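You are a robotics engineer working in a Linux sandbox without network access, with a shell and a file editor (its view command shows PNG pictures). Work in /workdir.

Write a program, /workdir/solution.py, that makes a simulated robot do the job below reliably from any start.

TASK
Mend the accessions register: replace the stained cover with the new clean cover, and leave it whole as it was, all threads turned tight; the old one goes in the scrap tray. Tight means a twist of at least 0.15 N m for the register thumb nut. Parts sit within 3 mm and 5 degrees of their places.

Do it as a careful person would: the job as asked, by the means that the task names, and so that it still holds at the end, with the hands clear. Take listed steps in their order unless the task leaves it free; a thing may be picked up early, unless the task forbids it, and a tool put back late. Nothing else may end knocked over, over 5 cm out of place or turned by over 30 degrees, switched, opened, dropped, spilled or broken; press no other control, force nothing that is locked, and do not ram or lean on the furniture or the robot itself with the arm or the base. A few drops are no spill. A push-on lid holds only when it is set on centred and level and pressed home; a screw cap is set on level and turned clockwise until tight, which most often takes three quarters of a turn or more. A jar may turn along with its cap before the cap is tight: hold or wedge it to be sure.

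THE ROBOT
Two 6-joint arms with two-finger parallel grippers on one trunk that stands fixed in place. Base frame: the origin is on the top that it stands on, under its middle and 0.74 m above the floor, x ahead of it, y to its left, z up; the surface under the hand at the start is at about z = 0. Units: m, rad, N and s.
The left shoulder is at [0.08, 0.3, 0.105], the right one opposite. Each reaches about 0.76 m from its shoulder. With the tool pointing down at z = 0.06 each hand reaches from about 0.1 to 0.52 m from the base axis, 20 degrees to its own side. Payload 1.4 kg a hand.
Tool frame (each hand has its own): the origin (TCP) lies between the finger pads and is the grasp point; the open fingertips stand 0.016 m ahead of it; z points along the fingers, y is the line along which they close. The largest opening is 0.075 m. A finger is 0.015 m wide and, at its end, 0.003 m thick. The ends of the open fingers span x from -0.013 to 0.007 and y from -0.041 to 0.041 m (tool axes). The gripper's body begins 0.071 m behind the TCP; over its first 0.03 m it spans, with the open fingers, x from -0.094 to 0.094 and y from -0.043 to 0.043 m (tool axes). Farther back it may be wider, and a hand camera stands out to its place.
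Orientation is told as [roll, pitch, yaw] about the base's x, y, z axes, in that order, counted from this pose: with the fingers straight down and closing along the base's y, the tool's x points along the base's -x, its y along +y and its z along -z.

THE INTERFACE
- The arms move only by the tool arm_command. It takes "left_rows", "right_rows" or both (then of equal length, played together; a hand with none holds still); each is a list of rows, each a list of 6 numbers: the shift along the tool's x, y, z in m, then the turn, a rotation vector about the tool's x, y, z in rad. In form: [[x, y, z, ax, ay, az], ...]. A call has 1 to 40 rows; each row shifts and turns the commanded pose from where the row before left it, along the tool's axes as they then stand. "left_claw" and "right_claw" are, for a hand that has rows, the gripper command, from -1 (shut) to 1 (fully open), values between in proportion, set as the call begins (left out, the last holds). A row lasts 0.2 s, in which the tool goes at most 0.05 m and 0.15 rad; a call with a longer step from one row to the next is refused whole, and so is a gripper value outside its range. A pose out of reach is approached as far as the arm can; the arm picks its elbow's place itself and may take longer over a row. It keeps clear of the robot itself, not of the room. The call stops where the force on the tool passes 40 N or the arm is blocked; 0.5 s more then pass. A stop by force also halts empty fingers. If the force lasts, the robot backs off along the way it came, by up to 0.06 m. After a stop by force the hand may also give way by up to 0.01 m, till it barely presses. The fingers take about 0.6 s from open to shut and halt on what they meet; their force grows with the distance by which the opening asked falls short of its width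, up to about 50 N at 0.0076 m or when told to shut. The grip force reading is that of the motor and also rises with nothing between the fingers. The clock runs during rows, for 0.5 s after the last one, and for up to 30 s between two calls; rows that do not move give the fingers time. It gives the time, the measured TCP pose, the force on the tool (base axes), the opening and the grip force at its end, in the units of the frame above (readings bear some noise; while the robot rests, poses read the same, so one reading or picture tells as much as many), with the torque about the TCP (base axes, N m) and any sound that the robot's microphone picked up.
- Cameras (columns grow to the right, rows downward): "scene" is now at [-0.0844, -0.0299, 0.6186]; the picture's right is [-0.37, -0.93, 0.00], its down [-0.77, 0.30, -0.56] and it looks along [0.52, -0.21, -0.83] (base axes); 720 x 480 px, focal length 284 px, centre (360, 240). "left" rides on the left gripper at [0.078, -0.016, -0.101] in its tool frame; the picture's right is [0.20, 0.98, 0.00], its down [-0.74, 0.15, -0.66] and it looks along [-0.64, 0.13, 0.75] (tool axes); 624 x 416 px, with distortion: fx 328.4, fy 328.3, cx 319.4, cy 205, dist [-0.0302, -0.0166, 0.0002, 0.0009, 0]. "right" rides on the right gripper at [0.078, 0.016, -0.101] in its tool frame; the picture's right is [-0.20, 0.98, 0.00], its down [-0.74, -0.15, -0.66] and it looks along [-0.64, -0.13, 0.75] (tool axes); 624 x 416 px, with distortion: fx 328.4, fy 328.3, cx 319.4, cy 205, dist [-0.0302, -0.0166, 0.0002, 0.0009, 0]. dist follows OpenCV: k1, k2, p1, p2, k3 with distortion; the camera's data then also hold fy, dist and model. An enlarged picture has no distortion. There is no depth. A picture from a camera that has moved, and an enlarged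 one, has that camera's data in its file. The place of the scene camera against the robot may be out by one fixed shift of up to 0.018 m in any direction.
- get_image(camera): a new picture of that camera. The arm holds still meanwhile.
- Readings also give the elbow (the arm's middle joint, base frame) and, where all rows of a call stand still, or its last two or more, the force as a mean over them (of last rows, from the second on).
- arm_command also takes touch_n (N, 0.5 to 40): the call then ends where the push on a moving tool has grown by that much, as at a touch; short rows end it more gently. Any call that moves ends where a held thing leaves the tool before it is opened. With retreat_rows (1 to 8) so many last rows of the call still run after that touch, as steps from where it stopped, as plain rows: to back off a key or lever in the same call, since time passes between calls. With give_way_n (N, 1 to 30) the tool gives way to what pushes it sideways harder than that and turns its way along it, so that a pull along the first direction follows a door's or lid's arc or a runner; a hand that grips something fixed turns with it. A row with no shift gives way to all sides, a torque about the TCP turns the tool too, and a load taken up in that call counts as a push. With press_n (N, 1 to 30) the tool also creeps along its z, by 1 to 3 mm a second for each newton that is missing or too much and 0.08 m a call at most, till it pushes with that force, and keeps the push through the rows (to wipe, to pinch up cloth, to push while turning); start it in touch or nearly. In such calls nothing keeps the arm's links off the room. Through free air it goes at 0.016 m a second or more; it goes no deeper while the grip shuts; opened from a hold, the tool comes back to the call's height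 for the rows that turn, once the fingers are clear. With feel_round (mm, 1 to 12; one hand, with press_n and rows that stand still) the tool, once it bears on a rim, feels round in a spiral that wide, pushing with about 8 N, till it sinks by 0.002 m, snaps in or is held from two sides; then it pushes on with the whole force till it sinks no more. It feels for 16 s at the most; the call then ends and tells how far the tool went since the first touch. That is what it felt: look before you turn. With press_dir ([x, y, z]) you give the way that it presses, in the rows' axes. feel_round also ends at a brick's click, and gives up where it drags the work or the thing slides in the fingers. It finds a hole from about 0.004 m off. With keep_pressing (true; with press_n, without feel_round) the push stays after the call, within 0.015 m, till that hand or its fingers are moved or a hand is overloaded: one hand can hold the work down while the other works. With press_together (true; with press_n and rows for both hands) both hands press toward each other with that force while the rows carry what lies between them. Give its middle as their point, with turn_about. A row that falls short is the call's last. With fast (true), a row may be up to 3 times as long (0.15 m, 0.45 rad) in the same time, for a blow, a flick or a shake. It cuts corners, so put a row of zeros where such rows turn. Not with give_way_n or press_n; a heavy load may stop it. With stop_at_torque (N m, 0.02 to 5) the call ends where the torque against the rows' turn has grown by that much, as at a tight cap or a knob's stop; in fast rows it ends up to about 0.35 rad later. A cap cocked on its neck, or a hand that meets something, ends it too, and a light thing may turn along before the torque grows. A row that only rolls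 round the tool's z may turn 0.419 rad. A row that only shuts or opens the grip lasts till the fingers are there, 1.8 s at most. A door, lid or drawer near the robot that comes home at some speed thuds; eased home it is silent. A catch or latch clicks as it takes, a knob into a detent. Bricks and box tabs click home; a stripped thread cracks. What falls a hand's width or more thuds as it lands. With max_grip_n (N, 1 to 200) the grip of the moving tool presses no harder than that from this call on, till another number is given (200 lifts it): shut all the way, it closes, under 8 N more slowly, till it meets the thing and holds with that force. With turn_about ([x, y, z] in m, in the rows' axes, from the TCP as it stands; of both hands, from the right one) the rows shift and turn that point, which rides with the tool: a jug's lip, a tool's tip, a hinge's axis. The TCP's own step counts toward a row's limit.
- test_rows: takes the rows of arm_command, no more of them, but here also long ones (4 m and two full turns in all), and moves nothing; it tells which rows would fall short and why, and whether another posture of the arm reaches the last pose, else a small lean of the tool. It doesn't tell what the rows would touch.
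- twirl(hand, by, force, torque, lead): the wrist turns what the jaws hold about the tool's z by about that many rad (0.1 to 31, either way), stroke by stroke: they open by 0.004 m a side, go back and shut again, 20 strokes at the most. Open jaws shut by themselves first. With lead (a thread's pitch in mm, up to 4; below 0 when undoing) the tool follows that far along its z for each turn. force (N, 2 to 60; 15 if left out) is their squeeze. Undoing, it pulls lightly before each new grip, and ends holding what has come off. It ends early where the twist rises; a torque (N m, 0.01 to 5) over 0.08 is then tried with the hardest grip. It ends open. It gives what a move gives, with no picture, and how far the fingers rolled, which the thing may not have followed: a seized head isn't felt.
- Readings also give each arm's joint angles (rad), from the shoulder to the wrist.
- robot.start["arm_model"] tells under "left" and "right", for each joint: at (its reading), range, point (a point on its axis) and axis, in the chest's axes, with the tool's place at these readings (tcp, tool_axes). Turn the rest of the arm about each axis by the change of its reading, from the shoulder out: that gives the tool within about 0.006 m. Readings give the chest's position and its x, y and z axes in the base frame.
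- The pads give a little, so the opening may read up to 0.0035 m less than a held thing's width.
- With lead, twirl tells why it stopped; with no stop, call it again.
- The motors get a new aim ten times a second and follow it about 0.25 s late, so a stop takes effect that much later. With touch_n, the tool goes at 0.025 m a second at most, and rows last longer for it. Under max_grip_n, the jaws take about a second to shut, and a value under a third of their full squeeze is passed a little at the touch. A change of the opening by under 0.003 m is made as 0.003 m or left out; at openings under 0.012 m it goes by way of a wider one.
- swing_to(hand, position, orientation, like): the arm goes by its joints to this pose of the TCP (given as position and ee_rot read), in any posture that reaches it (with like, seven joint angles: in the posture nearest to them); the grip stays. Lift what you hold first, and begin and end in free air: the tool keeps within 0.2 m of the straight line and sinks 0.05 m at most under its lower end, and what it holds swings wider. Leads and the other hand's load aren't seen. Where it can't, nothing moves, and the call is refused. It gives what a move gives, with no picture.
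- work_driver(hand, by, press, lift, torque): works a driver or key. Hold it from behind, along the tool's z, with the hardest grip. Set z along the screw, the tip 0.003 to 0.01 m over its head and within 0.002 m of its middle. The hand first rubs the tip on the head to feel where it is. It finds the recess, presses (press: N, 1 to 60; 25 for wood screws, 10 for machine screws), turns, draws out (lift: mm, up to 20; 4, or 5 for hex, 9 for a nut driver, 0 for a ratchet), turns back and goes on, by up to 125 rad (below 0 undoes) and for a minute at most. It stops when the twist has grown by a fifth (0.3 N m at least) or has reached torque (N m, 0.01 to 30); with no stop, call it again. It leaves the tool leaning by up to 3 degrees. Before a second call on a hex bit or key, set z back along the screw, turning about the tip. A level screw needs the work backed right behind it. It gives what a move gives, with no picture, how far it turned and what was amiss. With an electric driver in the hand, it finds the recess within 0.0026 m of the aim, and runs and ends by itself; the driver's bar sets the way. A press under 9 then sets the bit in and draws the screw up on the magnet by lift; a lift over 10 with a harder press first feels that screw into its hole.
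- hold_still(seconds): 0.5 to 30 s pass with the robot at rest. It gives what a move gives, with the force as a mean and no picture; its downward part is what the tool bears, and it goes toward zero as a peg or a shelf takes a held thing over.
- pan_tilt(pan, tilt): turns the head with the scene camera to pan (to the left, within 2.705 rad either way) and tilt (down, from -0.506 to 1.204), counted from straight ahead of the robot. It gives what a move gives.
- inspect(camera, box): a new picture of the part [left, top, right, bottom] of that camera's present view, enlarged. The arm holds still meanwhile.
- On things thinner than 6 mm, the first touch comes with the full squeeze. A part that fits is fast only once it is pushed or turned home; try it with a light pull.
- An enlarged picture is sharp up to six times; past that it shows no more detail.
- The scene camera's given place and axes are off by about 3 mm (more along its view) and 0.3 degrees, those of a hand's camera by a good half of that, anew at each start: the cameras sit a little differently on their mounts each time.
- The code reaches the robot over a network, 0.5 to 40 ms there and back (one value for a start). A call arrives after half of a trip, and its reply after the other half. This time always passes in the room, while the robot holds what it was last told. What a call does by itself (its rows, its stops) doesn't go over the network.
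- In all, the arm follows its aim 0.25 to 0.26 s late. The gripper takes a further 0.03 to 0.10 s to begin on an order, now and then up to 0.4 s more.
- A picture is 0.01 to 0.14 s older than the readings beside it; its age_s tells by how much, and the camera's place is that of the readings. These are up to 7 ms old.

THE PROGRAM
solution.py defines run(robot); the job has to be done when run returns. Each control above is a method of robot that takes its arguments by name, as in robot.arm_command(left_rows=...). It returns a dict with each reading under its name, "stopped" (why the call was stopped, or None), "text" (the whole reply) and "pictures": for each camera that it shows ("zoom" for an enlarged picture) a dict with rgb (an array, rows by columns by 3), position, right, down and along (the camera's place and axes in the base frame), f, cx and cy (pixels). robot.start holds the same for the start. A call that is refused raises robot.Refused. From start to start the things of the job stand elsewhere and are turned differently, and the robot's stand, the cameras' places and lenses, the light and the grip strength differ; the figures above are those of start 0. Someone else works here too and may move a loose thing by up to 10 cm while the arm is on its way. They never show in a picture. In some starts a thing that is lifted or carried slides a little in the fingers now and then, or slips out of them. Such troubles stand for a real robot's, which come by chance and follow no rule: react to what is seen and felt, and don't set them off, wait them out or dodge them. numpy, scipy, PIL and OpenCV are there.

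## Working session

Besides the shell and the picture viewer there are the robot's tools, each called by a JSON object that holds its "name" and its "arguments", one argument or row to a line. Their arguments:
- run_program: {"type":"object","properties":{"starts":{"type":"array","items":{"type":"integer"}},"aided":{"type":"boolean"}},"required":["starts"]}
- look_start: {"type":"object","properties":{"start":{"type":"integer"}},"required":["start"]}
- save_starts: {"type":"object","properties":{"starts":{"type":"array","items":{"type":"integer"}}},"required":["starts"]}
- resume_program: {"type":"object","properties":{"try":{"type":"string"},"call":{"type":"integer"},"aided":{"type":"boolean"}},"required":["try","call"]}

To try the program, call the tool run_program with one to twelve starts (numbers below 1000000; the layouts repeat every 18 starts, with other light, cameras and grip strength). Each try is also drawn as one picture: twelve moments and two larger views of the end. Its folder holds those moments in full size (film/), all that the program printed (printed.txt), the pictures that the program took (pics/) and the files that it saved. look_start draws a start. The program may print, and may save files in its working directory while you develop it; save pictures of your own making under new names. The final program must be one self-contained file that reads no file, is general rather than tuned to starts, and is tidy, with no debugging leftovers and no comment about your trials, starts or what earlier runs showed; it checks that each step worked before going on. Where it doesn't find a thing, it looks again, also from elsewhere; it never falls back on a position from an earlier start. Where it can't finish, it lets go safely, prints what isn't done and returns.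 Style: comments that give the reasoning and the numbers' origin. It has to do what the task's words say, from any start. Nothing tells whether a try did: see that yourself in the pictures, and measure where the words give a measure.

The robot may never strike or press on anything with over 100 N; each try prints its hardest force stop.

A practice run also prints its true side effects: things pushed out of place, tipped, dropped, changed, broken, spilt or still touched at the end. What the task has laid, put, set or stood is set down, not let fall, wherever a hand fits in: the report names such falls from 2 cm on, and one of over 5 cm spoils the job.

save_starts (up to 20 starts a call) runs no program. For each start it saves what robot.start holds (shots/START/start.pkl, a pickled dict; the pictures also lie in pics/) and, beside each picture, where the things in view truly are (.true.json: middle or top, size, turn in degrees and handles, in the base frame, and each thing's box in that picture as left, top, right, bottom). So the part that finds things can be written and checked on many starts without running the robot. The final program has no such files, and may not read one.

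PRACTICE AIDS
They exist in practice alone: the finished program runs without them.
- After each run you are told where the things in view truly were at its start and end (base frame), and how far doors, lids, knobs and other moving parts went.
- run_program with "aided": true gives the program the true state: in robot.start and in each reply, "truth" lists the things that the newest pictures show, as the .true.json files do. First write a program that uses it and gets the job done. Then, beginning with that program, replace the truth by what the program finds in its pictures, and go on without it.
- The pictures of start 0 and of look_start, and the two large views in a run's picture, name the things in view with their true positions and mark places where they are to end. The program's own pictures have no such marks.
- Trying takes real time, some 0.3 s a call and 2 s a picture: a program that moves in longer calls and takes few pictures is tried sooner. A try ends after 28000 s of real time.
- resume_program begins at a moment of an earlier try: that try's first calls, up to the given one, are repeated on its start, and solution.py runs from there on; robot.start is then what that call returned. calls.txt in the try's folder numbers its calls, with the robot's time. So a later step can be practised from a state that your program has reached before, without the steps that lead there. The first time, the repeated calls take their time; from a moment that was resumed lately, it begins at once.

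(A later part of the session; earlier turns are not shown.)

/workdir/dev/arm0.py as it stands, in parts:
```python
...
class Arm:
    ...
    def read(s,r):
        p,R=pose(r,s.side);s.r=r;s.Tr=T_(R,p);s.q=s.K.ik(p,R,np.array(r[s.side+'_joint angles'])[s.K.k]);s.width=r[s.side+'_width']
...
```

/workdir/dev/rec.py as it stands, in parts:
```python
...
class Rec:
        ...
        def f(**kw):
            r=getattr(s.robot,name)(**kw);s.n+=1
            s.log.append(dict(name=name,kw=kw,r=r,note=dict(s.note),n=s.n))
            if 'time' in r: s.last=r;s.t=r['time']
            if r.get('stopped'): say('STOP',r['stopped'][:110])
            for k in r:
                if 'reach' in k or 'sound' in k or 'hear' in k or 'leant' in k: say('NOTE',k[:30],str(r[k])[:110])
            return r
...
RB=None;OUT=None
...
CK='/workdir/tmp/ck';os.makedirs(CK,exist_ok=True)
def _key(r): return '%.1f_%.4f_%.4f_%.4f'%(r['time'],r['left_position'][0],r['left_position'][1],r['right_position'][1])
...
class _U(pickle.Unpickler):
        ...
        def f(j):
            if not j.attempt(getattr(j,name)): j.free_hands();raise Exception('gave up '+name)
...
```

```bash
cd /workdir; sed -n 331,620p src/p6_job.py; cat dev/rec.py dev/e11.py dev/mk.sh
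```

```text
            else:
                continue
            self.screw_down(post)
            self.leave_nut()

    def tighten_in_turn(self):
        """Each nut squeezes the pages and so slackens the other: go on till one needs hardly any more."""
        for post in np.tile(self.posts_near_first()[::-1], 2):
            self.reach_nut(post)
            self.turns_out[post] = 0.0
            self.tighten(post)
            self.leave_nut()
            if -self.turns_out[post] * 2 * np.pi * SEAT_STIFFNESS < 0.08:
                break

    # ---- moving covers

    def grip_costs(self, arm, covers):
        """For each cover pose and each grip, the cost of working there; infinite if out of reach."""
        grips, costs = map(np.array, zip(*bar_grips()))
        lifted = covers.copy()
        lifted[:, 2, 3] = np.maximum(self.carrying_height(self.new, covers), covers[:, 2, 3] + 0.015)
        angles, reached = arm.solve((lifted[:, None] @ grips).reshape(-1, 4, 4), margin=0.07)
        result = np.full(len(reached), np.inf)
        which = np.flatnonzero(reached)
        if len(which):
            low = arm.solve(covers[which // len(grips)] @ grips[which % len(grips)], margin=0.07)[1]
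            cramped = np.maximum(SPACE - self.clearance(arm, angles[which]), 0)
            result[which] = np.where(low, costs[which % len(grips)] + 20 * cramped, np.inf)
        return result.reshape(len(covers), -1)

    def on_pages(self):
        """Shifted by 0.08 m, a cover is clear of the posts and its middle still 0.02 m within the pages' end."""
        return [self.register.pose @ pose((shift, 0, 0)) for shift in (0.06, 0.08)]

    def stopovers(self, cover):
        """Poses at which a cover can be laid down for a new grip: on bare table, or on the bare pages."""
        steps = np.arange(-0.16, 0.161, 0.04)
        poses = np.array([level((*(cover.pose[:2, 3] + (x, y)), 0), yaw)
                          for x in steps for y in steps for yaw in np.arange(16) * np.pi / 8])
        rims = COVER_RIM @ poses[:, :3, :3].swapaxes(1, 2) + poses[:, None, :3, 3]
        fits = self.room.table[cells(rims)].all(1) & (self.room.clearance(rims).min(1) > 0.02)
        for thing in (self.register, self.tray, self.old, self.new):
            if thing is not cover:
                fits &= thing.distance(rims).min(1) > 0.025
        keep_off = [(nut.pose[:3, 3], 0.04) for nut, turns in zip(self.nuts, self.turns_out) if turns is None]
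        for point, space in keep_off + [(POLE[0], 0.07)] + [(arm.base, 0.11) for arm in self.arms]:
            local = ((point - poses[:, :3, 3])[:, None] @ poses[:, :3, :3])[:, 0]
            fits &= outside(local, *COVER_SIZE) > space
        return np.array([*poses[fits], *self.on_pages()])

    def plan(self, cover, goals):
        """The arm, grip and pose for a cover's next move to one of the goals, and whether it is the last.

        A goal is a row of poses that one grip must reach.
        """
        grips = [grip for grip, _ in bar_grips()]
        here = {arm: self.grip_costs(arm, cover.pose[None])[0] for arm in self.arms}
        there = {arm: np.array([self.grip_costs(arm, goal).max(0) for goal in goals]) for arm in self.arms}
        arm = min(self.arms, key=lambda arm: (here[arm] + there[arm]).min())
        costs = here[arm] + there[arm]
        goal, grip = np.unravel_index(costs.argmin(), costs.shape)
        best, least = (arm, grips[grip], goals[goal, 0], True), costs.min()
        # Laying the cover down on the way is worth it only to avoid a very awkward grip.
        if least > 1.5:
            stops = self.stopovers(cover)
            at_stop = {arm: self.grip_costs(arm, stops) for arm in self.arms}
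            onward = np.min([(at_stop[arm] + there[arm].min(0)).min(1) for arm in self.arms], axis=0)
            onward += 1 + np.array([norm(gap(cover.pose, stop) * [2, 2, 0, 0, 0, 0.2]) for stop in stops])
            for arm in self.arms:
                costs = here[arm] + at_stop[arm] + onward[:, None]
                stop, grip = np.unravel_index(costs.argmin(), costs.shape)
                if costs.min() < least:
                    best, least = (arm, grips[grip], stops[stop], False), costs.min()
        return best if least < np.inf else None

    def pick_cover(self, arm, cover, grip):
        self.rest(arm.other)
        # On the register, the pages hide the edges of the board.
        cover.edges = register_edges if cover.pose[2, 3] > 0.015 else cover_edges
        cover.doubt, cover.witness = np.maximum(cover.doubt, [0.005, 0.005, 0, 0, 0, 0.03]), None
        self.approach(arm, cover, grip, OPENING)
        self.take(arm, cover, 2 * BAR_HALF, 50)
        if cover is self.top:
            self.register.lies(level((*cover.pose[:2, 3], PAGES_TOP), heading(cover.pose)), 0.003)
            cover.pose = self.on_pages()[0]        # where to lay it if it has to be put back
            self.bind(None)
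        self.lift(arm)
        cover.edges = cover_edges
        self.check_load(arm)

    def bring(self, cover, goals):
        """Get a cover into a hand that can take it to one of the goals. Returns that arm and goal."""
        for _ in range(4):
            move = self.plan(cover, goals)
            if move is None:
                self.pull_nearer(cover)
                continue
            arm, grip, goal, last = move
            self.pick_cover(arm, cover, grip)
            if last:
                return arm, goal
            self.carry(arm, goal)
            self.put_down(arm, goal, OPENING)
            self.rest(arm)
        raise Trouble(f'the {cover.name} cannot be brought to its place')

    def pull_nearer(self, cover):
        """Hook the fingers behind the bar of a cover that is too far to grip, and slide it toward its free end."""
        arm = min(self.arms, key=lambda arm: norm(cover.pose[:3, 3] - arm.base))
        pulls = np.arange(0.04, 0.161, 0.02)
        costs = self.grip_costs(arm, np.array([cover.pose @ pose((pull, 0, 0)) for pull in pulls])).min(1)
        behind = pointing_down((-HALF_LENGTH - 0.018, 0, 0.004), np.pi)
        hooks = np.array([behind @ pose(rotation=spin((0, -tilt, 0))) @ pose(-FINGERTIP * UP)
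                          for tilt in np.arange(0, 0.61, 0.1)])
        hooks = hooks[arm.solve_leaning(raised(cover.pose, 0.02) @ hooks, 0.06)[1]]
        if cover is self.top or not len(hooks) or costs.min() == np.inf:
            raise Trouble(f'the {cover.name} is out of reach')
        pull = pulls[np.argmin(costs + 5 * pulls)]
        self.rest(arm.other)
        self.approach(arm, cover, hooks[0], 0.04)
        # The leaning fingers meet the bar's top edge some 0.01 m before their tips would.
        arm.line(cover.pose @ pose((pull + 0.015, 0, 0)) @ hooks[0], step=0.008, lean=0.2, touching=True)
        cover.lies(cover.pose @ pose((pull + 0.005, 0, 0)), 0.008)
        arm.line(pose(-0.008 * cover.pose[:3, 0] + 0.008 * UP) @ arm.tool, step=0.008, lean=0.2)
        self.rise(arm)
        self.look(arm, cover, tries=20)

    def over_posts(self):
        return np.array([[self.register.pose @ pose((PEEP, 0, 0)), self.register.pose]])

    def in_tray(self):
        """Shifted toward its free end, a cover leaves the outer finger room inside the rim."""
        return np.array([[self.tray.pose @ level(TRAY_FLOOR * UP, yaw) @ pose((0.006, 0, 0))] for yaw in (0, np.pi)])

    def draw_near_new_cover(self):
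        """Done first, while no nuts lie in its way."""
        for _ in range(3):
            if self.plan(self.new, self.over_posts()):
                return
            self.pull_nearer(self.new)
        raise Trouble('the clean cover is out of reach')

    def old_cover_is_scrapped(self):
        """Flat, and within the tray's outline."""
        rim = place(self.old.pose, COVER_RIM)
        return self.top is not self.old and self.tray.distance(rim).max() < 0.002 and rim[:, 2].max() < 0.016

    def scrap_old_cover(self):
        self.release()
        self.survey([self.register, self.old, self.new, self.tray])
        if self.old_cover_is_scrapped():
            return
        arm, goal = self.bring(self.old, self.in_tray())
        for _ in range(3):
            self.carry(arm, goal)
            # The tray may have been moved meanwhile; its rim shows all round the cover.
            self.scene()
            self.spot_tray()
            before, goal = goal, min(self.in_tray()[:, 0], key=lambda frame: abs(gap(goal, frame)[5]))
            if norm(gap(before, goal)[:2]) < 0.01:
                break
        self.put_down(arm, goal, 0.04)
        self.survey([self.register, self.old, self.new, self.tray])
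        if not self.old_cover_is_scrapped():
            raise Trouble('the stained cover is not in the tray')

    def slide_down(self, arm):
        """Lower a cover whose holes have found the posts, 6 mm at a time: pushed harder, it binds on them."""
        for _ in range(10):
            middle = place(arm.load_pose, BETWEEN_HOLES)
            flat = level(middle, heading(arm.load_pose)) @ pose(-BETWEEN_HOLES)
            if middle[2] < PAGES_TOP + 0.004:
                self.register.lies(raised(flat, PAGES_TOP - middle[2]), 0.003)
                return True
            arm.jiggle(raised(flat, -0.006) @ arm.grip)
        return False

    def fit_new_cover(self):
        if self.top is self.new:
            return
        register = self.register
        arm, _ = self.bring(self.new, self.over_posts())
        for offset in SEARCH:
            self.carry(arm, self.over_posts()[0, 0])
            register.lies(register.pose, 0.004)
            self.look(arm, register, tries=30)
            on_tips = raised(register.pose, POST_TOP - PAGES_TOP) @ pose(offset)
            arm.settle(raised(on_tips, 0.007) @ arm.grip)
            arm.take_aim(on_tips, BETWEEN_HOLES)
            arm.dip(on_tips, BETWEEN_HOLES, 0.008)
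            self.check_load(arm)
            if place(arm.load_pose, BETWEEN_HOLES)[2] < POST_TOP - 0.0035 and self.slide_down(arm):
                self.put_down(arm, register.pose, OPENING)
                self.bind(self.new)
                self.look(arm, register, tries=20)
                return
            self.lift(arm)
        raise Trouble('the clean cover does not go on the posts')

    # ---- ending, and starting afresh

    def check_all(self):
        """With the hands folded away, see that all is where it belongs."""
        self.release()
        self.survey([self.register, self.old, self.tray])
        if not self.old_cover_is_scrapped():
            self.scrap_old_cover()

    def set_down(self, arm):
        """Put a load where it can safely lie; failing that, lower it on the spot till it touches."""
        try:
            self.check_load(arm)
            self.lift(arm)
            if arm.load in self.nuts:
                self.park_nut()
            else:
                goal = arm.load.pose
                self.carry(arm, goal)
                self.put_down(arm, goal, OPENING)
        except Trouble:
            if arm.load and arm.width > 0.018:
                arm.line(raised(arm.tool, -arm.load_pose[2, 3]), step=0.004, lean=0.3, touching=True, touch_n=8)
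            if arm.load:
                self.let_go(arm, OPENING)

    def free_hands(self):
        for arm in self.arms:
            if arm.load in self.nuts and self.turns_out[self.nuts.index(arm.load)] is not None:
                arm.load = None               # it may be on its thread
            if arm.load:
                self.set_down(arm)
            elif not (self.holding and arm is self.holder):
                if arm.width < OPENING - 0.005:
                    arm.jaws(OPENING)
                self.rise(arm)
        self.release()

    def start_afresh(self):
        """After a trouble: empty the hands and find everything anew."""
        self.free_hands()
        if self.worker:
            self.survey([self.register, self.old, self.new, self.tray, *self.nuts])
            self.clear_nuts_away()

    def attempt(self, step):
        """Every step can be taken up again from wherever a trouble has left it."""
        for retry in range(ATTEMPTS):
            try:
                if retry:
                    self.start_afresh()
                step()
                return True
            except (Trouble, self.robot.Refused) as trouble:
                print(f'Trouble: {trouble}')
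        return False


def run(robot):
    job = Job(robot)
    steps = [('finding the parts', job.find_things),
             ('getting the clean cover within reach', job.draw_near_new_cover),
             ('taking the thumb nuts off', job.take_nuts_off),
             ('laying the stained cover in the scrap tray', job.scrap_old_cover),
             ('fitting the clean cover', job.fit_new_cover),
             ('screwing the thumb nuts on', job.put_nuts_on),
             ('tightening them in turn', job.tighten_in_turn),
             ('the last check', job.check_all)]
    while steps and job.attempt(steps[0][1]):
        steps.pop(0)
    if not steps:
        print('The register is mended and the stained cover is in the scrap tray.')
        return
    try:
        job.free_hands()
    except (Trouble, robot.Refused) as trouble:
        print(f'Trouble: {trouble}')
    print('Not done: ' + '; '.join(name for name, _ in steps) + '.')

# ======== development only
import pickle, os, time, traceback, sys
np.set_printoptions(precision=3,suppress=True,linewidth=200)
class Rec:
    def __init__(s,robot): s.robot=robot; s.log=[]; s.start=robot.start; s.note={}; s.Refused=robot.Refused; s.last=robot.start; s.n=0; s.t=robot.start['time']
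    def __getattr__(s,name):
        def f(**kw):
            r=getattr(s.robot,name)(**kw);s.n+=1
            s.log.append(dict(name=name,kw=kw,r=r,note=dict(s.note),n=s.n))
            if 'time' in r: s.last=r;s.t=r['time']
            if r.get('stopped'): say('STOP',r['stopped'][:110])
            for k in r:
                if 'reach' in k or 'sound' in k or 'hear' in k or 'leant' in k: say('NOTE',k[:30],str(r[k])[:110])
            return r
        return f
    def save(s): pickle.dump(dict(start=s.start,log=s.log),open('log.pkl','wb'))
RB=None;OUT=None
def say(*a):
    OUT.write(f'[{RB.n} {RB.t:.0f}] '+' '.join(f'{x:.3f}' if isinstance(x,float) else str(x) for x in a)+'\n');OUT.flush()
def truth(name,r=None): return [level([*t['centre'][:2],t['foot_top_z'][0]],np.radians(t['yaw'])) for t in (r or RB.last).get('truth',[]) if t['name']==name and 'centre' in t]
def draw(view,frame,model,name=None):
    im=view.image.astype('u1');E=model(inv(frame)[:3,3]);found,across,seen,sharp=find_edges(view,frame,E,3);u=view.pixels(place(frame,E[:,:3]))
    good=sharp&(abs(((u-found)*across).sum(1))<1.5)
    for p,s,g in zip(u,seen,good):
        if s: cv2.circle(im,(int(round(p[0])),int(round(p[1]))),1,(0,255,0) if g else (0,128,255),-1)
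    if name: cv2.imwrite(name,im[...,::-1])
    return im
_fit=Fit.__init__
def _fit2(s,view,model,guess,doubt,tries=1):
    _fit(s,view,model,guess,doubt,tries)
    say('fit',model.__name__,'OK' if s.convincing else 'FAIL',s.matched,round(s.share,2),(s.twist[:3]*1e3).round(1),np.degrees(s.twist[3:]).round(1))
    draw(view,s.pose,model,f'f{RB.n:03d}.jpg')
Fit.__init__=_fit2
def _trace(cls,names):
    for name in names:
        if not hasattr(cls,name): continue
        def mk(name,f):
            def g(s,*a,**k):
                say('>',name,*[getattr(x,'side',None) or getattr(x,'name',None) or (x if np.isscalar(x) else '') for x in a]);return f(s,*a,**k)
            return g
        setattr(cls,name,mk(name,getattr(cls,name)))
_trace(Job,'survey hold release reach_nut unscrew park_nut take put_down pick_cover carry pull_nearer approach start_afresh start_nut tighten screw_down set_down pick_nut slide_down'.split())
_follow=Arm.follow
def _follow2(s,path,touching=False,**o):
    r=_follow(s,path,touching,**o);d=gap(s.tool_at(path[-1])[0],s.tool)
    say('  mv',s.side[0],len(path),'F' if o.get('fast') else '','T' if touching else '','tcp',(s.tool[:3,3]*1e3).round(1),'miss',(d[:3]*1e3).round(1),((s.angles-path[-1])*1e3).round(0).astype(int),'w',round(s.width*1e3,1),'F',s.reading('wrist_force'),'Mz',s.reading('moment')[2]);return r
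Arm.follow=_follow2
CK='/workdir/tmp/ck';os.makedirs(CK,exist_ok=True)
def _key(r): return '%.1f_%.4f_%.4f_%.4f'%(r['time'],r['left_position'][0],r['left_position'][1],r['right_position'][1])
class _P(pickle.Pickler):
    def persistent_id(s,o):
        if o is RB: return ('rb',)
        if isinstance(o,type(say)) and o.__name__.endswith('_edges'): return ('g',o.__name__)
        if isinstance(o,type) and globals().get(o.__name__) is o and o.__name__ in ('Job','Arm','Chain','Room','Thing','View','Nut'): return ('g',o.__name__)
class _U(pickle.Unpickler):
    def persistent_load(s,p): return RB if p[0]=='rb' else globals()[p[1]]
def checkpoint(job,label):
    r=RB.hold_still(seconds=.5);say('CHECKPOINT',label,'call',RB.n)
    _P(open(f'{CK}/{_key(r)}.pkl','wb')).dump((job,label,RB.n,{k:v for k,v in RB.start.items() if k!='pictures'}))
def restore():
    if RB.start['time']==0: return Job(RB),None
    job,label,RB.n,RB.start=_U(open(f'{CK}/{_key(RB.start)}.pkl','rb')).load();job.arms[0].other,job.arms[1].other=job.arms[::-1];return job,label
def stages(steps):
    job,label=restore();names=[n for n,_ in steps]
    for n,f in steps[0 if label is None else names.index(label)+1:]:
        say('=====',n);f(job);checkpoint(job,n)
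    return job
def run(robot):
    global RB,OUT
    RB=Rec(robot);OUT=open('trace.txt','w')
    try: go()
    except Exception: t='\n'.join(l[:150] for l in traceback.format_exc().split('\n') if l.strip(' ~^') and ' in g' not in l and 'say(' not in l);say(t[-900:]);print(t[-500:])
    finally: RB.save()
import builtins
def print(*a): say('PRINT',*a);builtins.print(*a)
_ta=Arm.take_aim
def _ta2(s,goal,point):
    n=RB.n;b=s.dip_steps(goal,point);r=_ta(s,goal,point);say('  aim',RB.n-n,(b[3:]*1e3).round(1),'->',(s.dip_steps(goal,point)[3:]*1e3).round(1));return r
Arm.take_aim=_ta2
_ms=Arm.measure
def _ms2(s,thing,view,tries=1):
    r=_ms(s,thing,view,tries)
    if s.load and thing.name=='register': say('  load in register',(place(inv(thing.pose)@s.load_pose,POSTS.mean(0)*[1,1,0] if s.load.half_size[0]>.05 else 0*UP)*1e3).round(1),'tilt',round(np.degrees(tilt_of(s.load_pose)),1))
    return r
Arm.measure=_ms2
def tell():
    T=RB.last.get('truth',[]);say('TRUTH',[(t['name'][-7:],t['centre'],t['yaw'],t['tilt']) for t in T if 'centre' in t and 'leaf' not in t['name']])
def whole(extra=()):
    def step(name):
        def f(j):
            if not j.attempt(getattr(j,name)): j.free_hands();raise Exception('gave up '+name)
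        return name,f
    return stages([step(n) for n in 'find_things draw_near_new_cover take_nuts_off scrap_old_cover fit_new_cover put_nuts_on tighten_in_turn check_all'.split()]+list(extra))
_tg=Job.tighten
def _tg2(s,post):
    a=s.turns_out[post];_tg(s,post);say('  TIGHTENED',post,float(a),'->',float(s.turns_out[post]),float(s.twist))
Job.tighten=_tg2
_co=Job.comes_off
def _co2(s):
    r=_co(s);say('  comes_off',r);return r
Job.comes_off=_co2
ATTEMPTS=2
def undo(j):
    for post in (0,1):
        j.reach_nut(post);j.grip_nut(50);out=[]
        for k in range(9):
            j.stroke(post,j.share_now(post)+(.02 if k<2 else .045));out.append((round(j.turns_out[post]*6.28,2),float(j.twist)))
        say('UNDO',post,[(round(float(a-out[0][0]),2),b) for a,b in out]);j.leave_nut()
def go(): whole([('undo',undo)])
cd /workdir; cat src/p*.py dev/rec.py dev/$1 > solution.py
```

```bash
cd /workdir; python - <<'E'
s=open('dev/rec.py').read()
s=s.replace("""open(f'{CK}/{_key(RB.start)}.pkl','rb')""","""open(CK+'/'+min(os.listdir(CK),key=lambda f:norm((np.array(f[:-4].split('_'),float)-np.array(_key(RB.start).split('_'),float))*[.01,1,1,1])),'rb')""")
open('dev/rec.py','w').write(s)
E
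bash dev/mk.sh e11.py; python -c "import ast;ast.parse(open('solution.py').read())"; grep CHECKPOINT runs/015_start20/trace.txt runs/015_start31/trace.txt
```

```text
runs/015_start20/trace.txt:[7 16] CHECKPOINT find_things call 7
runs/015_start20/trace.txt:[8 17] CHECKPOINT draw_near_new_cover call 8
runs/015_start20/trace.txt:[140 322] CHECKPOINT take_nuts_off call 140
runs/015_start20/trace.txt:[175 385] CHECKPOINT scrap_old_cover call 175
runs/015_start31/trace.txt:[7 14] CHECKPOINT find_things call 7
runs/015_start31/trace.txt:[20 42] CHECKPOINT draw_near_new_cover call 20
runs/015_start31/trace.txt:[153 366] CHECKPOINT take_nuts_off call 153
runs/015_start31/trace.txt:[187 426] CHECKPOINT scrap_old_cover call 187
runs/015_start31/trace.txt:[234 492] CHECKPOINT fit_new_cover call 234
```

{"name": "resume_program", "arguments": {
  "try": "015_start20",
  "call": 175
}}

```text
start 20: the program ran to its end; ended at 595 s after 106 calls; force stops 0; side effects: none; picture: runs/026_start20/film.png
truly, at the start (base frame, m): accessions register middle [0.347, 0.01, 0.023], turned -85.0 degrees; clean cover middle [0.299, 0.289, 0.007], turned 69.0 degrees; register thumb nut middle [0.297, 0.097, 0.042], turned -85.0 degrees; register thumb nut middle [0.38, 0.105, 0.042], turned -85.0 degrees; stained cover middle [0.347, 0.01, 0.029], turned -85.0 degrees; scrap tray top [0.34, -0.28, 0.004], turned -90.0 degrees; scrap tray middle [0.34, -0.28, 0.012], turned -90.0 degrees; register leaflet middle [0.604, 0.128, 0.133], turned -91.0 degrees
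truly, at the end (base frame, m): accessions register middle [0.35, 0.011, 0.023], turned -86.0 degrees; clean cover middle [0.349, 0.012, 0.029], turned -87.0 degrees; register thumb nut middle [0.215, 0.104, 0.007], turned 23.0 degrees; register thumb nut middle [0.386, 0.105, 0.048], turned -25.0 degrees; stained cover middle [0.34, -0.291, 0.011], turned -90.0 degrees; scrap tray top [0.34, -0.28, 0.004], turned -90.0 degrees; register leaflet middle [0.604, 0.128, 0.133], turned -91.0 degrees; scrap tray middle [0.34, -0.28, 0.012], turned -90.0 degrees
Trouble: the thumb nut is not where it was
Trouble: the register is not where it was
ecent call last):
  File "solution.py", line 1900, in run
    try: go()
    def go(): whole([('undo',undo)])
  File "solution.py", line 1922, in whole
    return stages([step(n) for n in 'find_things draw_near_new_cover take_nuts_off scrap_old_cover fit_new_cover put_nuts_on tighten_in_turn check_all
  File "solution.py", line 1895, in stages
  File "solution.py", line 1920, in f
    if not j.attempt(getattr(j,name)): j.free_hands();raise Exception('gave up '+name)
Exception: gave up put_nuts_on
```

```bash
cd /workdir; cut -c1-150 runs/026_start20/trace.txt | head -150
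```

```text
[175 385] ===== fit_new_cover
[175 385] > pick_cover left clean cover 
[175 385] > approach left clean cover  0.052
[177 390]   mv l 13   tcp [260.9 215.3  84.3] miss [ 0.  -0.3 -0.6] [-3 -6  7 -8 -4  3] w 51.600 F [1.  1.5 2.3] Mz -0.060
[178 390] fit cover_edges OK 270 0.960 [-3.2 -2.8 -1.5] [0.5 0.  0.6]
[179 392]   mv l 3   tcp [257.7 212.6  38.8] miss [-0.4  0.2  0.3] [-3 -3  2  1 -3  1] w 51.600 F [-0.7  0.7  1. ] Mz -0.040
[180 392] fit cover_edges OK 241 0.810 [ 1.  -1.4 -1.7] [0.3 0.3 0.2]
[181 394]   mv l 2   tcp [258.1 212.2  21.5] miss [0.1 0.2 0.6] [-2 -3  0  1 -3 -3] w 51.600 F [-0.7  1.9  2.1] Mz -0.070
[181 394] > take left clean cover 0.028 50
[183 395] fit cover_edges OK 189 0.900 [ 2.3 -0.3 -1.1] [0.4 0.3 0.3]
[184 398]   mv l 9   tcp [257.4 211.7  52.7] miss [-0.7 -0.2 -2.3] [ 2  8  4 -4 -1  0] w 27.200 F [-0.5  1.2 -3.3] Mz -0.020
[185 398] fit cover_edges OK 195 0.920 [ 0.   0.  -0.1] [ 0.  0. -0.]
[185 398] > carry left 
[186 402]   mv l 13   tcp [248.  264.8  49.3] miss [-1.6 -1.6  0.3] [  1   7  -7  10 -10   6] w 27.200 F [ 2.1 -1.4 -0.5] Mz 0.040
[187 402] fit cover_edges OK 181 0.880 [ 0.1 -0.   0.2] [-0.1  0.   0. ]
[187 402] > put_down left  0.052
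[188 404]   mv l 4  T tcp [248.6 265.4  25.5] miss [-0.8 -0.9  0.2] [ 2 -1  0  3 -5  0] w 27.200 F [ 0.  -0.6  1.1] Mz 0.030
[189 406]   mv l 3  T tcp [249.7 267.2  21.4] miss [0.1 0.9 3.1] [ 1 -5 -8 14  6 -1] w 27.200 F [-0.2 -1.8  4.2] Mz 0.030
[190 406] fit cover_edges OK 193 0.900 [-0. -0. -0.] [ 0.1 -0.  -0. ]
[192 410]   mv l 6   tcp [252.  266.9  88.2] miss [ 2.1 -0.3  1.9] [ -2   4 -11   4   0  -2] w 52.200 F [-0.3 -1.2 -2.2] Mz 0.050
[193 414]   mv l 15   tcp [229.8 308.8 324.6] miss [-2.7  0.9  3. ] [ -5 -14  -2  -2  -1  -5] w 52.200 F [ 1.3 -0.3 -3.8] Mz -0.070
[193 414] > pick_cover left clean cover 
[193 414] > approach left clean cover  0.052
[195 421]   mv l 25   tcp [250.4 263.5  82.6] miss [-1.6 -0.9 -2.4] [ 3  2  8 -3 -2  0] w 52.200 F [-0.2 -0.4  2.2] Mz -0.040
[196 421] fit cover_edges OK 204 0.760 [ 2.3 -1.6  1.8] [-0.2  0.4  0. ]
[197 423]   mv l 2   tcp [248.3 263.1  36.7] miss [-3.  -0.3 -1.6] [ 0 -6 11 -1 -1 -9] w 52.200 F [0.5 0.7 1.7] Mz -0.050
[198 423] fit cover_edges OK 140 0.700 [ 1.8 -0.9  0.1] [-0.1 -0.1  0.3]
[199 425]   mv l 2   tcp [251.6 262.2  21. ] miss [ 0.2 -0.7  0.2] [ 5  3 -3  3  0  8] w 52.200 F [-1.   1.3  1.2] Mz -0.040
[199 425] > take left clean cover 0.028 50
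[201 426] fit cover_edges OK 142 0.820 [ 1.3 -0.2  0.1] [-0.2 -0.1  0.1]
[202 429]   mv l 8   tcp [248.8 262.5  47.5] miss [-3.4  0.  -1.2] [-3 -3  7  6 -2 -4] w 27.200 F [ 0.1  1.1 -4. ] Mz -0.030
[203 429] fit cover_edges OK 148 0.840 [-0.  -0.1 -0.1] [-0.1 -0.   0. ]
[203 429] > carry left 
[204 436]   mv l 21   tcp [345.   73.9  75.6] miss [ 3.4  3.7 -2.4] [-9  5  1 -3 10 -2] w 27.200 F [-4.3  3.6 -1.6] Mz 0.060
[205 436] fit cover_edges OK 143 0.840 [-0.1 -1.4  3. ] [-0.3  0.4 -0.1]
[206 436] fit page_edges OK 78 0.750 [-1.1 -4.6 -3.4] [ 0.1 -0.   0.2]
[206 436]   load in register [-57.    8.7  30.5] tilt 1.000
[207 438]   mv l 4   tcp [337.6 109.5  74.9] miss [ 2.9  1.5 -0.8] [ -1  10 -12   6  15   1] w 27.200 F [ 4.4 -2.4  0.3] Mz 0.030
[208 440]   mv l 1   tcp [335.6 108.7  76.1] miss [0.7 0.7 0.2] [ 0 -1  0 -1  5 -1] w 27.200 F [ 5.1 -2.8  0.3] Mz 0.040
[209 441]   aim 1 [-3.3 -5.5  0.6] -> [-1.2 -1.8  0.5]
[210 443]   mv l 6  T tcp [335.2 107.4  66.5] miss [ 0.3 -1.  -1.1] [  0  -2   7 -11  -4  -2] w 27.200 F [-1.1  0.8 -0.5] Mz 0.020
[211 449]   mv l 24  T tcp [336.  108.5  62.2] miss [ 1.8 -0.3  1. ] [ 0  2 -8  1  3 -4] w 27.200 F [-2.4  2.2 -1.2] Mz -0.020
[212 449] fit cover_edges OK 144 0.850 [ 0.  -0.1 -0.1] [0. 0. 0.]
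[212 449] > slide_down left
[213 455]   mv l 24  T tcp [335.  109.4  58.3] miss [-0.2  0.3  2.2] [-1 -2 -5  8 -1 -2] w 27.200 F [ 4.4 -4.  -0.6] Mz 0.000
[214 461]   mv l 24  T tcp [334.4 109.8  52.9] miss [-0.6  0.4  0.6] [ 0 -4  3  0  0  2] w 27.200 F [ 0.7 -1.8  0.6] Mz -0.010
[215 467]   mv l 24  T tcp [335.  109.5  46.6] miss [ 0.5 -0.2 -0.3] [ 0  2 -2 -1  0 -7] w 27.200 F [ 0.3 -1.4  1.5] Mz -0.020
[215 467] > put_down left  0.052
[216 468]   mv l 1  T tcp [336.  109.4  50.6] miss [ 1.1 -0.1  1. ] [ 0  0 -5  2  3  2] w 27.200 F [-1.3 -0.1 -3.4] Mz -0.050
[217 470]   mv l 3  T tcp [335.7 108.2  46. ] miss [ 0.8 -1.3  3.4] [  1  -1 -12  10  -2   1] w 27.200 F [ 1.5 -0.7  4.2] Mz -0.010
[218 470] fit cover_edges OK 122 0.720 [ 0.1 -0.5 -0.9] [-0.2 -0.2 -0. ]
[220 474]   mv l 4   tcp [336.  108.4  88.6] miss [0.1 0.4 2.3] [ -3 -12   6  -5  -3  -2] w 52.200 F [ 0.3  0.2 -1.6] Mz -0.020
[221 474] fit register_edges OK 161 0.730 [-0.9  1.2 -0.6] [-0.1 -0.2 -0.1]
[222 475] CHECKPOINT fit_new_cover call 222
[222 475] ===== put_nuts_on
[222 475] > hold
[222 475] > release
[223 480]   mv l 21   tcp [231.2 312.3 326. ] miss [-1.3  3.4  3.4] [-49 -10  -4  -5 -35 -24] w 52.200 F [ 0.1 -0.9 -2.6] Mz -0.010
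[225 488]   mv r 26   tcp [348.1 -41.  114.8] miss [-0.  -0.8  2.8] [-4 -2 -8  8 -7 -3] w 75.000 F [-4.6 -4.6 -2.2] Mz 0.030
[226 488] fit register_edges OK 262 0.990 [-0.5 -1.4  2.4] [ 0.5 -0.4  0.2]
[228 496]   mv r 11   tcp [349.9 -67.8  74. ] miss [ 1.5  0.1 -5.7] [ -3  14   3 -10  -3  -4] w 0.000 F [4.6 2.7 0.4] Mz 0.010
[229 498]   mv r 2   tcp [347.8 -67.8  50. ] miss [-1.  -0.2 -2.6] [  1  -2  13 -12   0  -3] w 0.000 F [2.7 1.8 0.8] Mz 0.060
[230 500]   mv r 4  T tcp [349.4 -67.4  41. ] miss [0.6 0.2 5.3] [ -1  -3 -17  20  -1   1] w 0.000 F [ 1.4 -0.3  5.3] Mz 0.050
[231 502] > pick_nut thumb nut
[231 502] > approach left thumb nut  0.052
[233 508]   mv l 23   tcp [388.1 176.3  83.7] miss [ 0.3 -0.9 -1.4] [ 0  5 -1 -2 -5 -2] w 52.200 F [-5.1  2.  -1.4] Mz -0.060
[234 508] fit nut_edges OK 91 0.900 [-2.4  0.3  1.6] [ 0.1 -0.   0. ]
[235 510]   mv l 3   tcp [388.9 174.8  34.9] miss [ 0.2 -0.4 -1.6] [ 0 11 -9  6 -2 -5] w 52.200 F [0.1 0.8 0.7] Mz -0.070
[236 510] fit nut_edges FAIL 0 0.000 [0. 0. 0.] [0. 0. 0.]
[236 510] PRINT Trouble: the thumb nut is not where it was
[236 510] > start_afresh
[237 513]   mv l 5   tcp [388.1 175.3  85.6] miss [-0.8  0.6 -0.6] [-1 -3  7 -3  0  5] w 52.200 F [ 0.4  1.4 -2.1] Mz -0.050
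[237 513] > release
[239 516]   mv r 4   tcp [350.1 -67.4  87.1] miss [0.4 0.2 0.8] [  0   8 -14  13   1   0] w 0.000 F [-0.5 -0.5 -1.9] Mz 0.020
[239 516] > survey 
[240 522]   mv l 23   tcp [230.6 310.8 320.7] miss [-1.3  1.7 -2.1] [-25  -9  13  -4 -18 -13] w 52.200 F [ 0.  -0.3  1.5] Mz 0.000
[241 528]   mv r 23   tcp [ 227.9 -295.7  330.9] miss [-3.2 -0.9 -2.1] [-28 -15  15  -1 -25  -2] w 0.000 F [0.9 2.4 2.5] Mz 0.000
[244 529] fit register_edges OK 339 0.940 [-0.1 -3.9  4.1] [-0.3 -0.4 -0.9]
[245 529] fit cover_edges OK 350 0.800 [-0.7 -3.8  0.7] [-0.2  0.  -0.7]
[245 529] > hold
[245 529] > release
[247 540]   mv r 26   tcp [349.9 -41.  113.4] miss [ 0.4 -1.7  1.4] [-3 -1 -3  6  3 -2] w 75.000 F [-4.2 -4.6 -2.7] Mz 0.020
[248 540] fit register_edges OK 257 0.990 [ 0.2 -1.7  0.6] [ 0.3 -0.4  0.2]
[250 548]   mv r 11   tcp [350.  -67.1  78.3] miss [ 1.7  0.3 -1.8] [ 0  6 -2 -5  3 -2] w 0.000 F [4.4 2.6 0.5] Mz 0.080
[251 550]   mv r 3   tcp [349.8 -66.6  54.1] miss [1.2 0.6 1.4] [ 0 -4 -1 -4  0  0] w 0.000 F [-1.   0.8  2.5] Mz 0.000
[252 552]   mv r 5  T tcp [347.6 -67.5  41.5] miss [-1.  -0.3  5.8] [ -4  -9  -8  17 -11   1] w 0.000 F [0.7 0.8 6.6] Mz 0.040
[253 554] > pick_nut thumb nut
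[253 554] > approach left thumb nut  0.052
[255 559]   mv l 18   tcp [324.7 200.9  84.6] miss [ 1.2 -1.2 -0.4] [ -3   0   1  -7 -11  -8] w 52.200 F [1.  1.  1.2] Mz -0.020
[256 559] fit nut_edges OK 84 0.860 [-1.9  1.7  2. ] [0. 0. 0.]
[257 561]   mv l 3   tcp [325.7 200.9  36.4] miss [-0.1  1.  -0.3] [-3 -2  4 -3 -1 -6] w 52.200 F [0.6 0.4 1.6] Mz -0.070
[258 561] fit nut_edges OK 92 0.960 [ 0.8 -0.   0.7] [ 0.   0.1 -0. ]
[259 563]   mv l 2   tcp [326.3 199.8  19.7] miss [ 0.1 -0.7  1. ] [ 1 -4  0  0 -2 -1] w 52.200 F [1.1 1.1 1.5] Mz -0.040
[259 563] > take left thumb nut 0.024 50
[261 564] fit nut_edges OK 69 0.700 [0.5 0.  0.3] [0. 0. 0.]
[262 568]   mv l 10   tcp [326.2 199.1  53.1] miss [-0.  -0.6 -1.4] [ 1 13 -8  7  0  8] w 23.600 F [-0.9  1.5 -1.9] Mz -0.040
[262 568] > start_nut 1
[262 568] > carry left 
[263 571]   mv l 12   tcp [379.8 114.9  76.4] miss [-0.5 -1.3 -0.4] [ 1  7 -9  7 -6  5] w 23.600 F [-3.9  4.2 -1.7] Mz 0.040
[264 571] fit nut_edges OK 51 0.600 [ 0.1 -2.1  2.4] [ 0. -0. -0.]
[265 571] fit register_edges OK 278 0.890 [-3.   2.8  1.4] [-0.1  0.2  0.1]
[265 571]   load in register [-93.7  44.   30.6] tilt 0.600
[266 573]   mv l 1   tcp [377.9 112.   71.8] miss [-0.6 -0.9 -1.5] [ 3  5 -1  1  1  3] w 23.600 F [ 5.2 -3.   0.9] Mz -0.020
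[267 573] fit register_edges OK 272 0.890 [ 1.4  0.7 -0.2] [-0.1  0.2  0. ]
[267 573]   load in register [-90.   40.4  26.2] tilt 0.400
[272 578]   aim 5 [-5.1 10.9  2.8] -> [ 0.6 -0.4  1.5]
[273 578] fit register_edges OK 274 0.890 [ 0.7  1.1 -0.6] [-0.1  0.2  0.1]
[273 578]   load in register [-90.7  42.3  25.3] tilt 0.600
[273 578]   aim 0 [-0.8  1.3  2. ] -> [-0.8  1.3  2. ]
[274 581]   mv l 6  T tcp [378.3 113.1  66. ] miss [-0.2  0.3 -1.1] [ 0  1  3 -2  1 -1] w 23.600 F [-0.8  1.3 -0.6] Mz 0.010
[275 587]   mv l 24  T tcp [379.  112.8  65.4] miss [ 0.7 -0.2  2.3] [  0   5 -17  16   0  -5] w 23.400 F [-1.1  0.2  1.1] Mz -0.080
[277 589] fit register_edges FAIL 98 0.000 [-0.6 -2.  -0. ] [ 0.2 -0.3  0.2]
[277 589]   load in register [-93.3  45.7  20.7] tilt 3.300
[277 589] PRINT Trouble: the register is not where it was
[279 592]   mv l 2   tcp [386.4 114.4  87.8] miss [1.  0.2 1.3] [ -1   3 -10   7   1  -3] w 52.400 F [-0.1 -0.4 -1.9] Mz 0.060
[279 592] > release
[281 595]   mv r 4   tcp [347.  -67.7  84.9] miss [-0.4 -1.2 -1.4] [-3  3  2  2 -2 -1] w 0.000 F [ 0.5 -0.7 -2.1] Mz -0.010
[281 595] Traceback (most recent call last):
  File "solution.py", line 1900, in run
    try: go()
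    def go(): whole([('undo',undo)])
  File "solution.py", line 1922, in whole
    return stages([step(n) for n in 'find_things draw_near_new_cover take_nuts_off scrap_old_cover fit_new_cover put_nuts_on tighten_in_turn check_all
  File "solution.py", line 1895, in stages
  File "solution.py", line 1920, in f
    if not j.attempt(getattr(j,name)): j.free_hands();raise Exception('gave up '+name)
Exception: gave up put_nuts_on
[281 595] PRINT ecent call last):
  File "solution.py", line 1900, in run
    try: go()
    def go(): whole([('undo',undo)])
  File "solution.py", line 1922, in whole
    return stages([step(n) for n in 'find_things draw_near_new_cover take_nuts_off scrap_old_cover fit_new_cover put_nuts_on tighten_in_turn check_all
  File "solution.py", line 1895, in stages
  File "solution.py", line 1920, in f
    if not j.attempt(getattr(j,name)): j.free_hands();raise Exception('gave up '+name)
Exception: gave up put_nuts_on
```

```bash
cd /workdir; python - <<'E'
import cv2,numpy as np
ims=[cv2.imread(f'runs/026_start20/f{n}.jpg') for n in (234,236,273,277)]
ims=[cv2.resize(i,(624,416)) if i.shape[1]!=624 else i for i in ims]
cv2.imwrite('tmp/m.png',np.vstack([np.hstack(ims[:2]),np.hstack(ims[2:])]))
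E
cat src/p2_fit.py
```

```text
# --------------------------------------------------------------- fitting outlines to pictures

class View:
    """A picture with its camera's model."""

    def __init__(self, picture):
        self.image = picture['rgb'].astype(np.float32)
        self.size = np.array(self.image.shape[1::-1])
        axes = np.array([picture['right'], picture['down'], picture['along']]).T
        self.pose = pose(picture['position'], Rotation.from_matrix(axes).as_matrix())
        self.focal = np.array([picture['f'], picture.get('fy', picture['f'])])
        # The given centre counts from the picture's corner, OpenCV from a pixel's middle.
        self.centre = np.array([picture['cx'], picture['cy']]) - 0.5
        self.distortion = picture.get('dist')
        self.hidden = np.zeros(self.image.shape[:2], np.uint8)

    def pixels(self, points):
        """Where points, given in the camera's frame, appear."""
        depth = np.maximum(points[..., 2], 1e-3)
        x, y = points[..., 0] / depth, points[..., 1] / depth
        if self.distortion is not None:
            k1, k2, p1, p2, k3 = self.distortion
            r2 = np.minimum(x * x + y * y, 2.0)       # the polynomial folds back far outside
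            gain = 1 + r2 * (k1 + r2 * (k2 + r2 * k3))
            x, y = (x * gain + 2 * p1 * x * y + p2 * (r2 + 2 * x * x),
                    y * gain + p1 * (r2 + 2 * y * y) + 2 * p2 * x * y)
        return np.stack([x, y], -1) * self.focal + self.centre

    def box(self, point, width):
        """A part of the picture, that many pixels wide, about a point in the camera's frame."""
        size = np.array([width, width * 2 // 3])
        corner = np.clip(self.pixels(point) - size / 2, 0, self.size - size).astype(int)
        return np.r_[corner, corner + size].tolist()

    def hide(self, points):
        """Mark what lies behind a convex body, given in the camera's frame, as unseen."""
        outline = np.clip(self.pixels(points), -5000, 5000).astype(np.int32)
        cv2.fillConvexPoly(self.hidden, cv2.convexHull(outline), 1)

    def hide_balls(self, centres, radii):
        """The same for balls, given in the base frame."""
        for centre, radius in zip(place(inv(self.pose), centres), radii):
            if centre[2] > radius:
                sight = Rotation.align_vectors([centre], [UP])[0].as_matrix()
                self.hide(place(pose(centre, sight), ring((0, 0, 0), radius)))

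    def shows(self, pixels):
        inside = ((pixels > 3) & (pixels < self.size - 4)).all(-1)
        column, row = np.moveaxis(np.clip(pixels, 0, self.size - 1).astype(int), -1, 0)
        return inside & (self.hidden[row, column] == 0)

    def colours(self, pixels):
        pixels = pixels.astype(np.float32)
        return cv2.remap(self.image, pixels[..., 0], pixels[..., 1], cv2.INTER_LINEAR,
                         borderMode=cv2.BORDER_REPLICATE)


# Each kind of edge weighs red, green and blue so that the sum rises from inside to outside.
# Polished brass mirrors its surroundings, so on it any change of colour counts.
STEP, THIN_LINE, ANY_CHANGE = 0, 1, 2
GOLD_LINE = (0, 1, 0, THIN_LINE)
BOARD_EDGE = (-0.3, 1, -0.7, STEP)
BAR_EDGE = (1, 0, -0.3, STEP)
PAPER_EDGE = (0, 0, -1, STEP)
POST_EDGE = (0, 0, 1, STEP)
TO_DARKER = (-0.33, -0.33, -0.33, STEP)
TO_BRIGHTER = (0.33, 0.33, 0.33, STEP)
BRASS_EDGE = (0, 0, 0, ANY_CHANGE)


def line(start, end, outward, kind, step=0.004):
    """Samples of a straight edge, each a row of point, direction, outward side and kind."""
    start, end = np.array(start, float), np.array(end, float)
    count = int(norm(end - start) / step)
    points = np.linspace(start, end, count + 2)[1:-1]
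    return np.c_[points, np.tile(np.r_[(end - start) / norm(end - start), outward, kind], (count, 1))]


def circle(centre, radius, kind, count=20):
    outward = ring((0, 0, 0), 1, count)
    return np.c_[centre + radius * outward, np.cross(UP, outward), outward, np.tile(kind, (count, 1))]


def cover_edges(eye, on_register=False):
    """The edges of a cover that show from that eye, which is given in the cover's frame."""
    long, wide, inner = HALF_LENGTH, HALF_WIDTH, BAR_X + BAR_HALF
    edges = [line((x, -GOLD_Y, BOARD), (x, GOLD_Y, BOARD), (1, 0, 0), GOLD_LINE) for x in GOLD_X]
    for side in (-1, 1):
        y, outward, facing = side * wide, (0, side, 0), side * eye[1] > wide
        edges.append(line((GOLD_X[0], side * GOLD_Y, BOARD), (GOLD_X[1], side * GOLD_Y, BOARD),
                          outward, GOLD_LINE))
        edges.append(line((-long, y, BAR_TOP), (inner, y, BAR_TOP), outward,
                          TO_DARKER if facing else BAR_EDGE, 0.003))
        # Where a side of the register faces the eye, its pages blur the board's outline.
        if not (facing and on_register):
            z = 0 if facing else BOARD
            edges.append(line((inner + 0.007, y, z), (long, y, z), outward, BOARD_EDGE))
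        if not on_register:
            edges.append(circle(np.array([BAR_X, side * HOLE_Y, BAR_TOP]), HOLE_RADIUS, TO_BRIGHTER))
    if not (eye[0] > long and on_register):
        z = 0 if eye[0] > long else BOARD
        edges.append(line((long, -wide, z), (long, wide, z), (1, 0, 0), BOARD_EDGE))
    for x, foot, outward in ((-long, 0, -1), (inner, BOARD, 1)):
        facing = outward * (eye[0] - x) > 0
        edges.append(line((x, -wide, BAR_TOP), (x, wide, BAR_TOP), (outward, 0, 0),
                          TO_DARKER if facing else BAR_EDGE))
        if facing:
            edges.append(line((x, -wide, foot), (x, wide, foot), (outward, 0, 0), BAR_EDGE))
    return np.vstack(edges)


def register_edges(eye):
    return cover_edges(eye, on_register=True)


def page_edges(eye):
    """The bare register: the outline of its top page, and those of its posts and their tips."""
    edges = [line((x, -PAGE_Y, 0), (x, PAGE_Y, 0), (outward, 0, 0), PAPER_EDGE, 0.003)
             for x, outward in zip(PAGE_X, (-1, 1))]
    for side in (-1, 1):
        y, foot = side * PAGE_Y, np.array([BAR_X, side * HOLE_Y, 0])
        tip, toward = foot + (POST_TOP - PAGES_TOP) * UP, (eye - foot) * [1, 1, 0] / norm((eye - foot)[:2])
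        edges.append(line((PAGE_X[0], y, 0), (PAGE_X[1], y, 0), (0, side, 0), PAPER_EDGE, 0.003))
        edges.append(circle(tip, TIP_RADIUS, TO_DARKER))
        base = circle(foot, POST_RADIUS, POST_EDGE, 32)
        edges.append(base[base[:, 6:9] @ toward > 0.3])
        for outward in (np.cross(UP, toward), np.cross(toward, UP)):
            aside = POST_RADIUS * outward
            edges.append(line(foot + aside, tip + aside - POST_CONE * UP, outward, POST_EDGE, 0.002))
    return np.vstack(edges)


def nut_edges(eye):
    """The nut's top face, which ends at the roots of the knurl, its bore, and its near foot."""
    top = NUT_HEIGHT * UP
    foot = circle(NUT_HUB * UP, NUT_RADIUS, BRASS_EDGE, 48)
    facing = (foot[:, 6:8] * (eye - foot[:, :3])[:, :2]).sum(1) > 0.3 * norm(eye[:2])
    return np.vstack([circle(top, NUT_FACE, BRASS_EDGE, 48), circle(top, BORE_RADIUS, BRASS_EDGE, 32), foot[facing]])


def find_edges(view, frame, edges, reach):
    """Seek each sample's edge across its direction, up to that many pixels to either side."""
    points = place(frame, edges[:, :3])
    pixels = view.pixels(points)
    along = view.pixels(place(frame, edges[:, :3] + 1e-4 * edges[:, 3:6])) - pixels
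    along /= norm(along, axis=1)[:, None] + 1e-12
    across = np.c_[-along[:, 1], along[:, 0]]
    outward = ((view.pixels(place(frame, edges[:, :3] + 1e-4 * edges[:, 6:9])) - pixels) * across).sum(1)
    across *= np.sign(outward)[:, None]
    offsets = np.arange(-reach - 5, reach + 6)
    track = pixels[:, None] + offsets[:, None] * across[:, None]
    profile = np.mean([view.colours(track + shift * along[:, None]) for shift in (-1.5, 0, 1.5)], 0)
    # The square root evens out the grain between dark and bright places.
    profile = np.sqrt(profile + 4)
    signal = (profile * edges[:, None, 9:12]).sum(-1)
    half_line = max(1.0, 5 * np.median(abs(outward)))          # 0.5 mm, in pixels
    response = np.choose(edges[:, 12:].astype(int), [
        2.5 * gaussian_filter1d(signal, 1.0, order=1),
        -2 * half_line ** 2 * gaussian_filter1d(signal, half_line, order=2),
        2.5 * norm(gaussian_filter1d(profile, 1.2, axis=1, order=1), axis=-1)])[:, 4:-4]
    before, here, after = response[:, :-2], response[:, 1:-1], response[:, 2:]
    score = np.where((here >= before) & (here > after), here, 0) * (1 - 0.5 * (offsets[5:-5] / reach) ** 2)
    best = np.arange(len(edges)), score.argmax(1)
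    bend = np.minimum(before[best] - 2 * here[best] + after[best], -1e-9)
    shift = np.clip(best[1] - reach + 0.5 * (before[best] - after[best]) / bend, -reach, reach)
    found = pixels + shift[:, None] * across
    seen = (points[:, 2] > 0.02) & view.shows(pixels)
    return found, across, seen, seen & view.shows(found) & (score[best] > 0.45)


class Fit:
    """The pose in the camera's frame at which a model's edges lie best on a picture.

    The doubt is the covariance of the shift and turn away from the guess. It holds the fit
    wherever the visible edges don't, and tells how far to seek.
    """

    def __init__(self, view, model, guess, doubt, tries=1):
        starts = np.random.default_rng(0).multivariate_normal(np.zeros(6), doubt, tries)
        starts[0] = 0
        blur = np.sqrt(np.trace(doubt[:3, :3]) + 0.05 ** 2 * np.trace(doubt[3:, 3:]))
        widest = np.clip(1.5 * blur * view.focal[0] / norm(guess[:3, 3]), 5, 20)
        reaches = [reach for reach in (20, 14, 10, 7, 5, 3, 3) if reach <= widest]
        results = [self.descend(view, model, guess, inv(doubt), twist, reaches) for twist in starts]
        _, self.twist, self.doubt, matched, seen = max(results, key=lambda result: result[0])
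        self.pose = nudged(guess, self.twist)
        # Lengthwise and crosswise edges must both agree, or a thing that has been pushed along
        # one of its sides would pass.
        self.matched = len(matched)
        self.share = min(np.sum(abs(matched[:, 3 + axis]) > 0.7) / max(np.sum(abs(seen[:, 3 + axis]) > 0.7), 16)
                         for axis in (0, 1))
        self.convincing = self.matched >= 35 and self.share > 0.4

    @staticmethod
    def descend(view, model, guess, prior, twist, reaches):
        for reach in reaches:
            frame = nudged(guess, twist)
            edges = model(inv(frame)[:3, 3])
            found, across, seen, sharp = find_edges(view, frame, edges, reach)
            found, across = found[sharp], across[sharp]
            for step in range(5):
                frame = nudged(guess, twist)
                points = place(frame, edges[sharp, :3])
                miss = ((view.pixels(points) - found) * across).sum(1)
                slope = across * view.focal / points[:, 2:]
                slope = np.c_[slope, -(slope * points[:, :2]).sum(1) / points[:, 2]]
                jacobian = np.c_[slope, np.cross(points - frame[:3, 3], slope)]
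                # Stray edges fade out as the scale shrinks. Neighbouring samples share their
                # errors, so three of them count as one.
                scale = max(0.6 * reach / (1 + 0.6 * step), 0.7)
                weight = 1 / (3 * scale ** 2 * (1 + (miss / scale) ** 2) ** 2)
                certainty = jacobian.T @ (jacobian * weight[:, None]) + prior
                twist = twist - np.linalg.solve(certainty, jacobian.T @ (weight * miss) + prior @ twist)
        merit = np.sum(1 / (1 + miss ** 2)) - twist @ prior @ twist
        return merit, twist, inv(certainty), edges[sharp][abs(miss) < 1.5], edges[seen]
```

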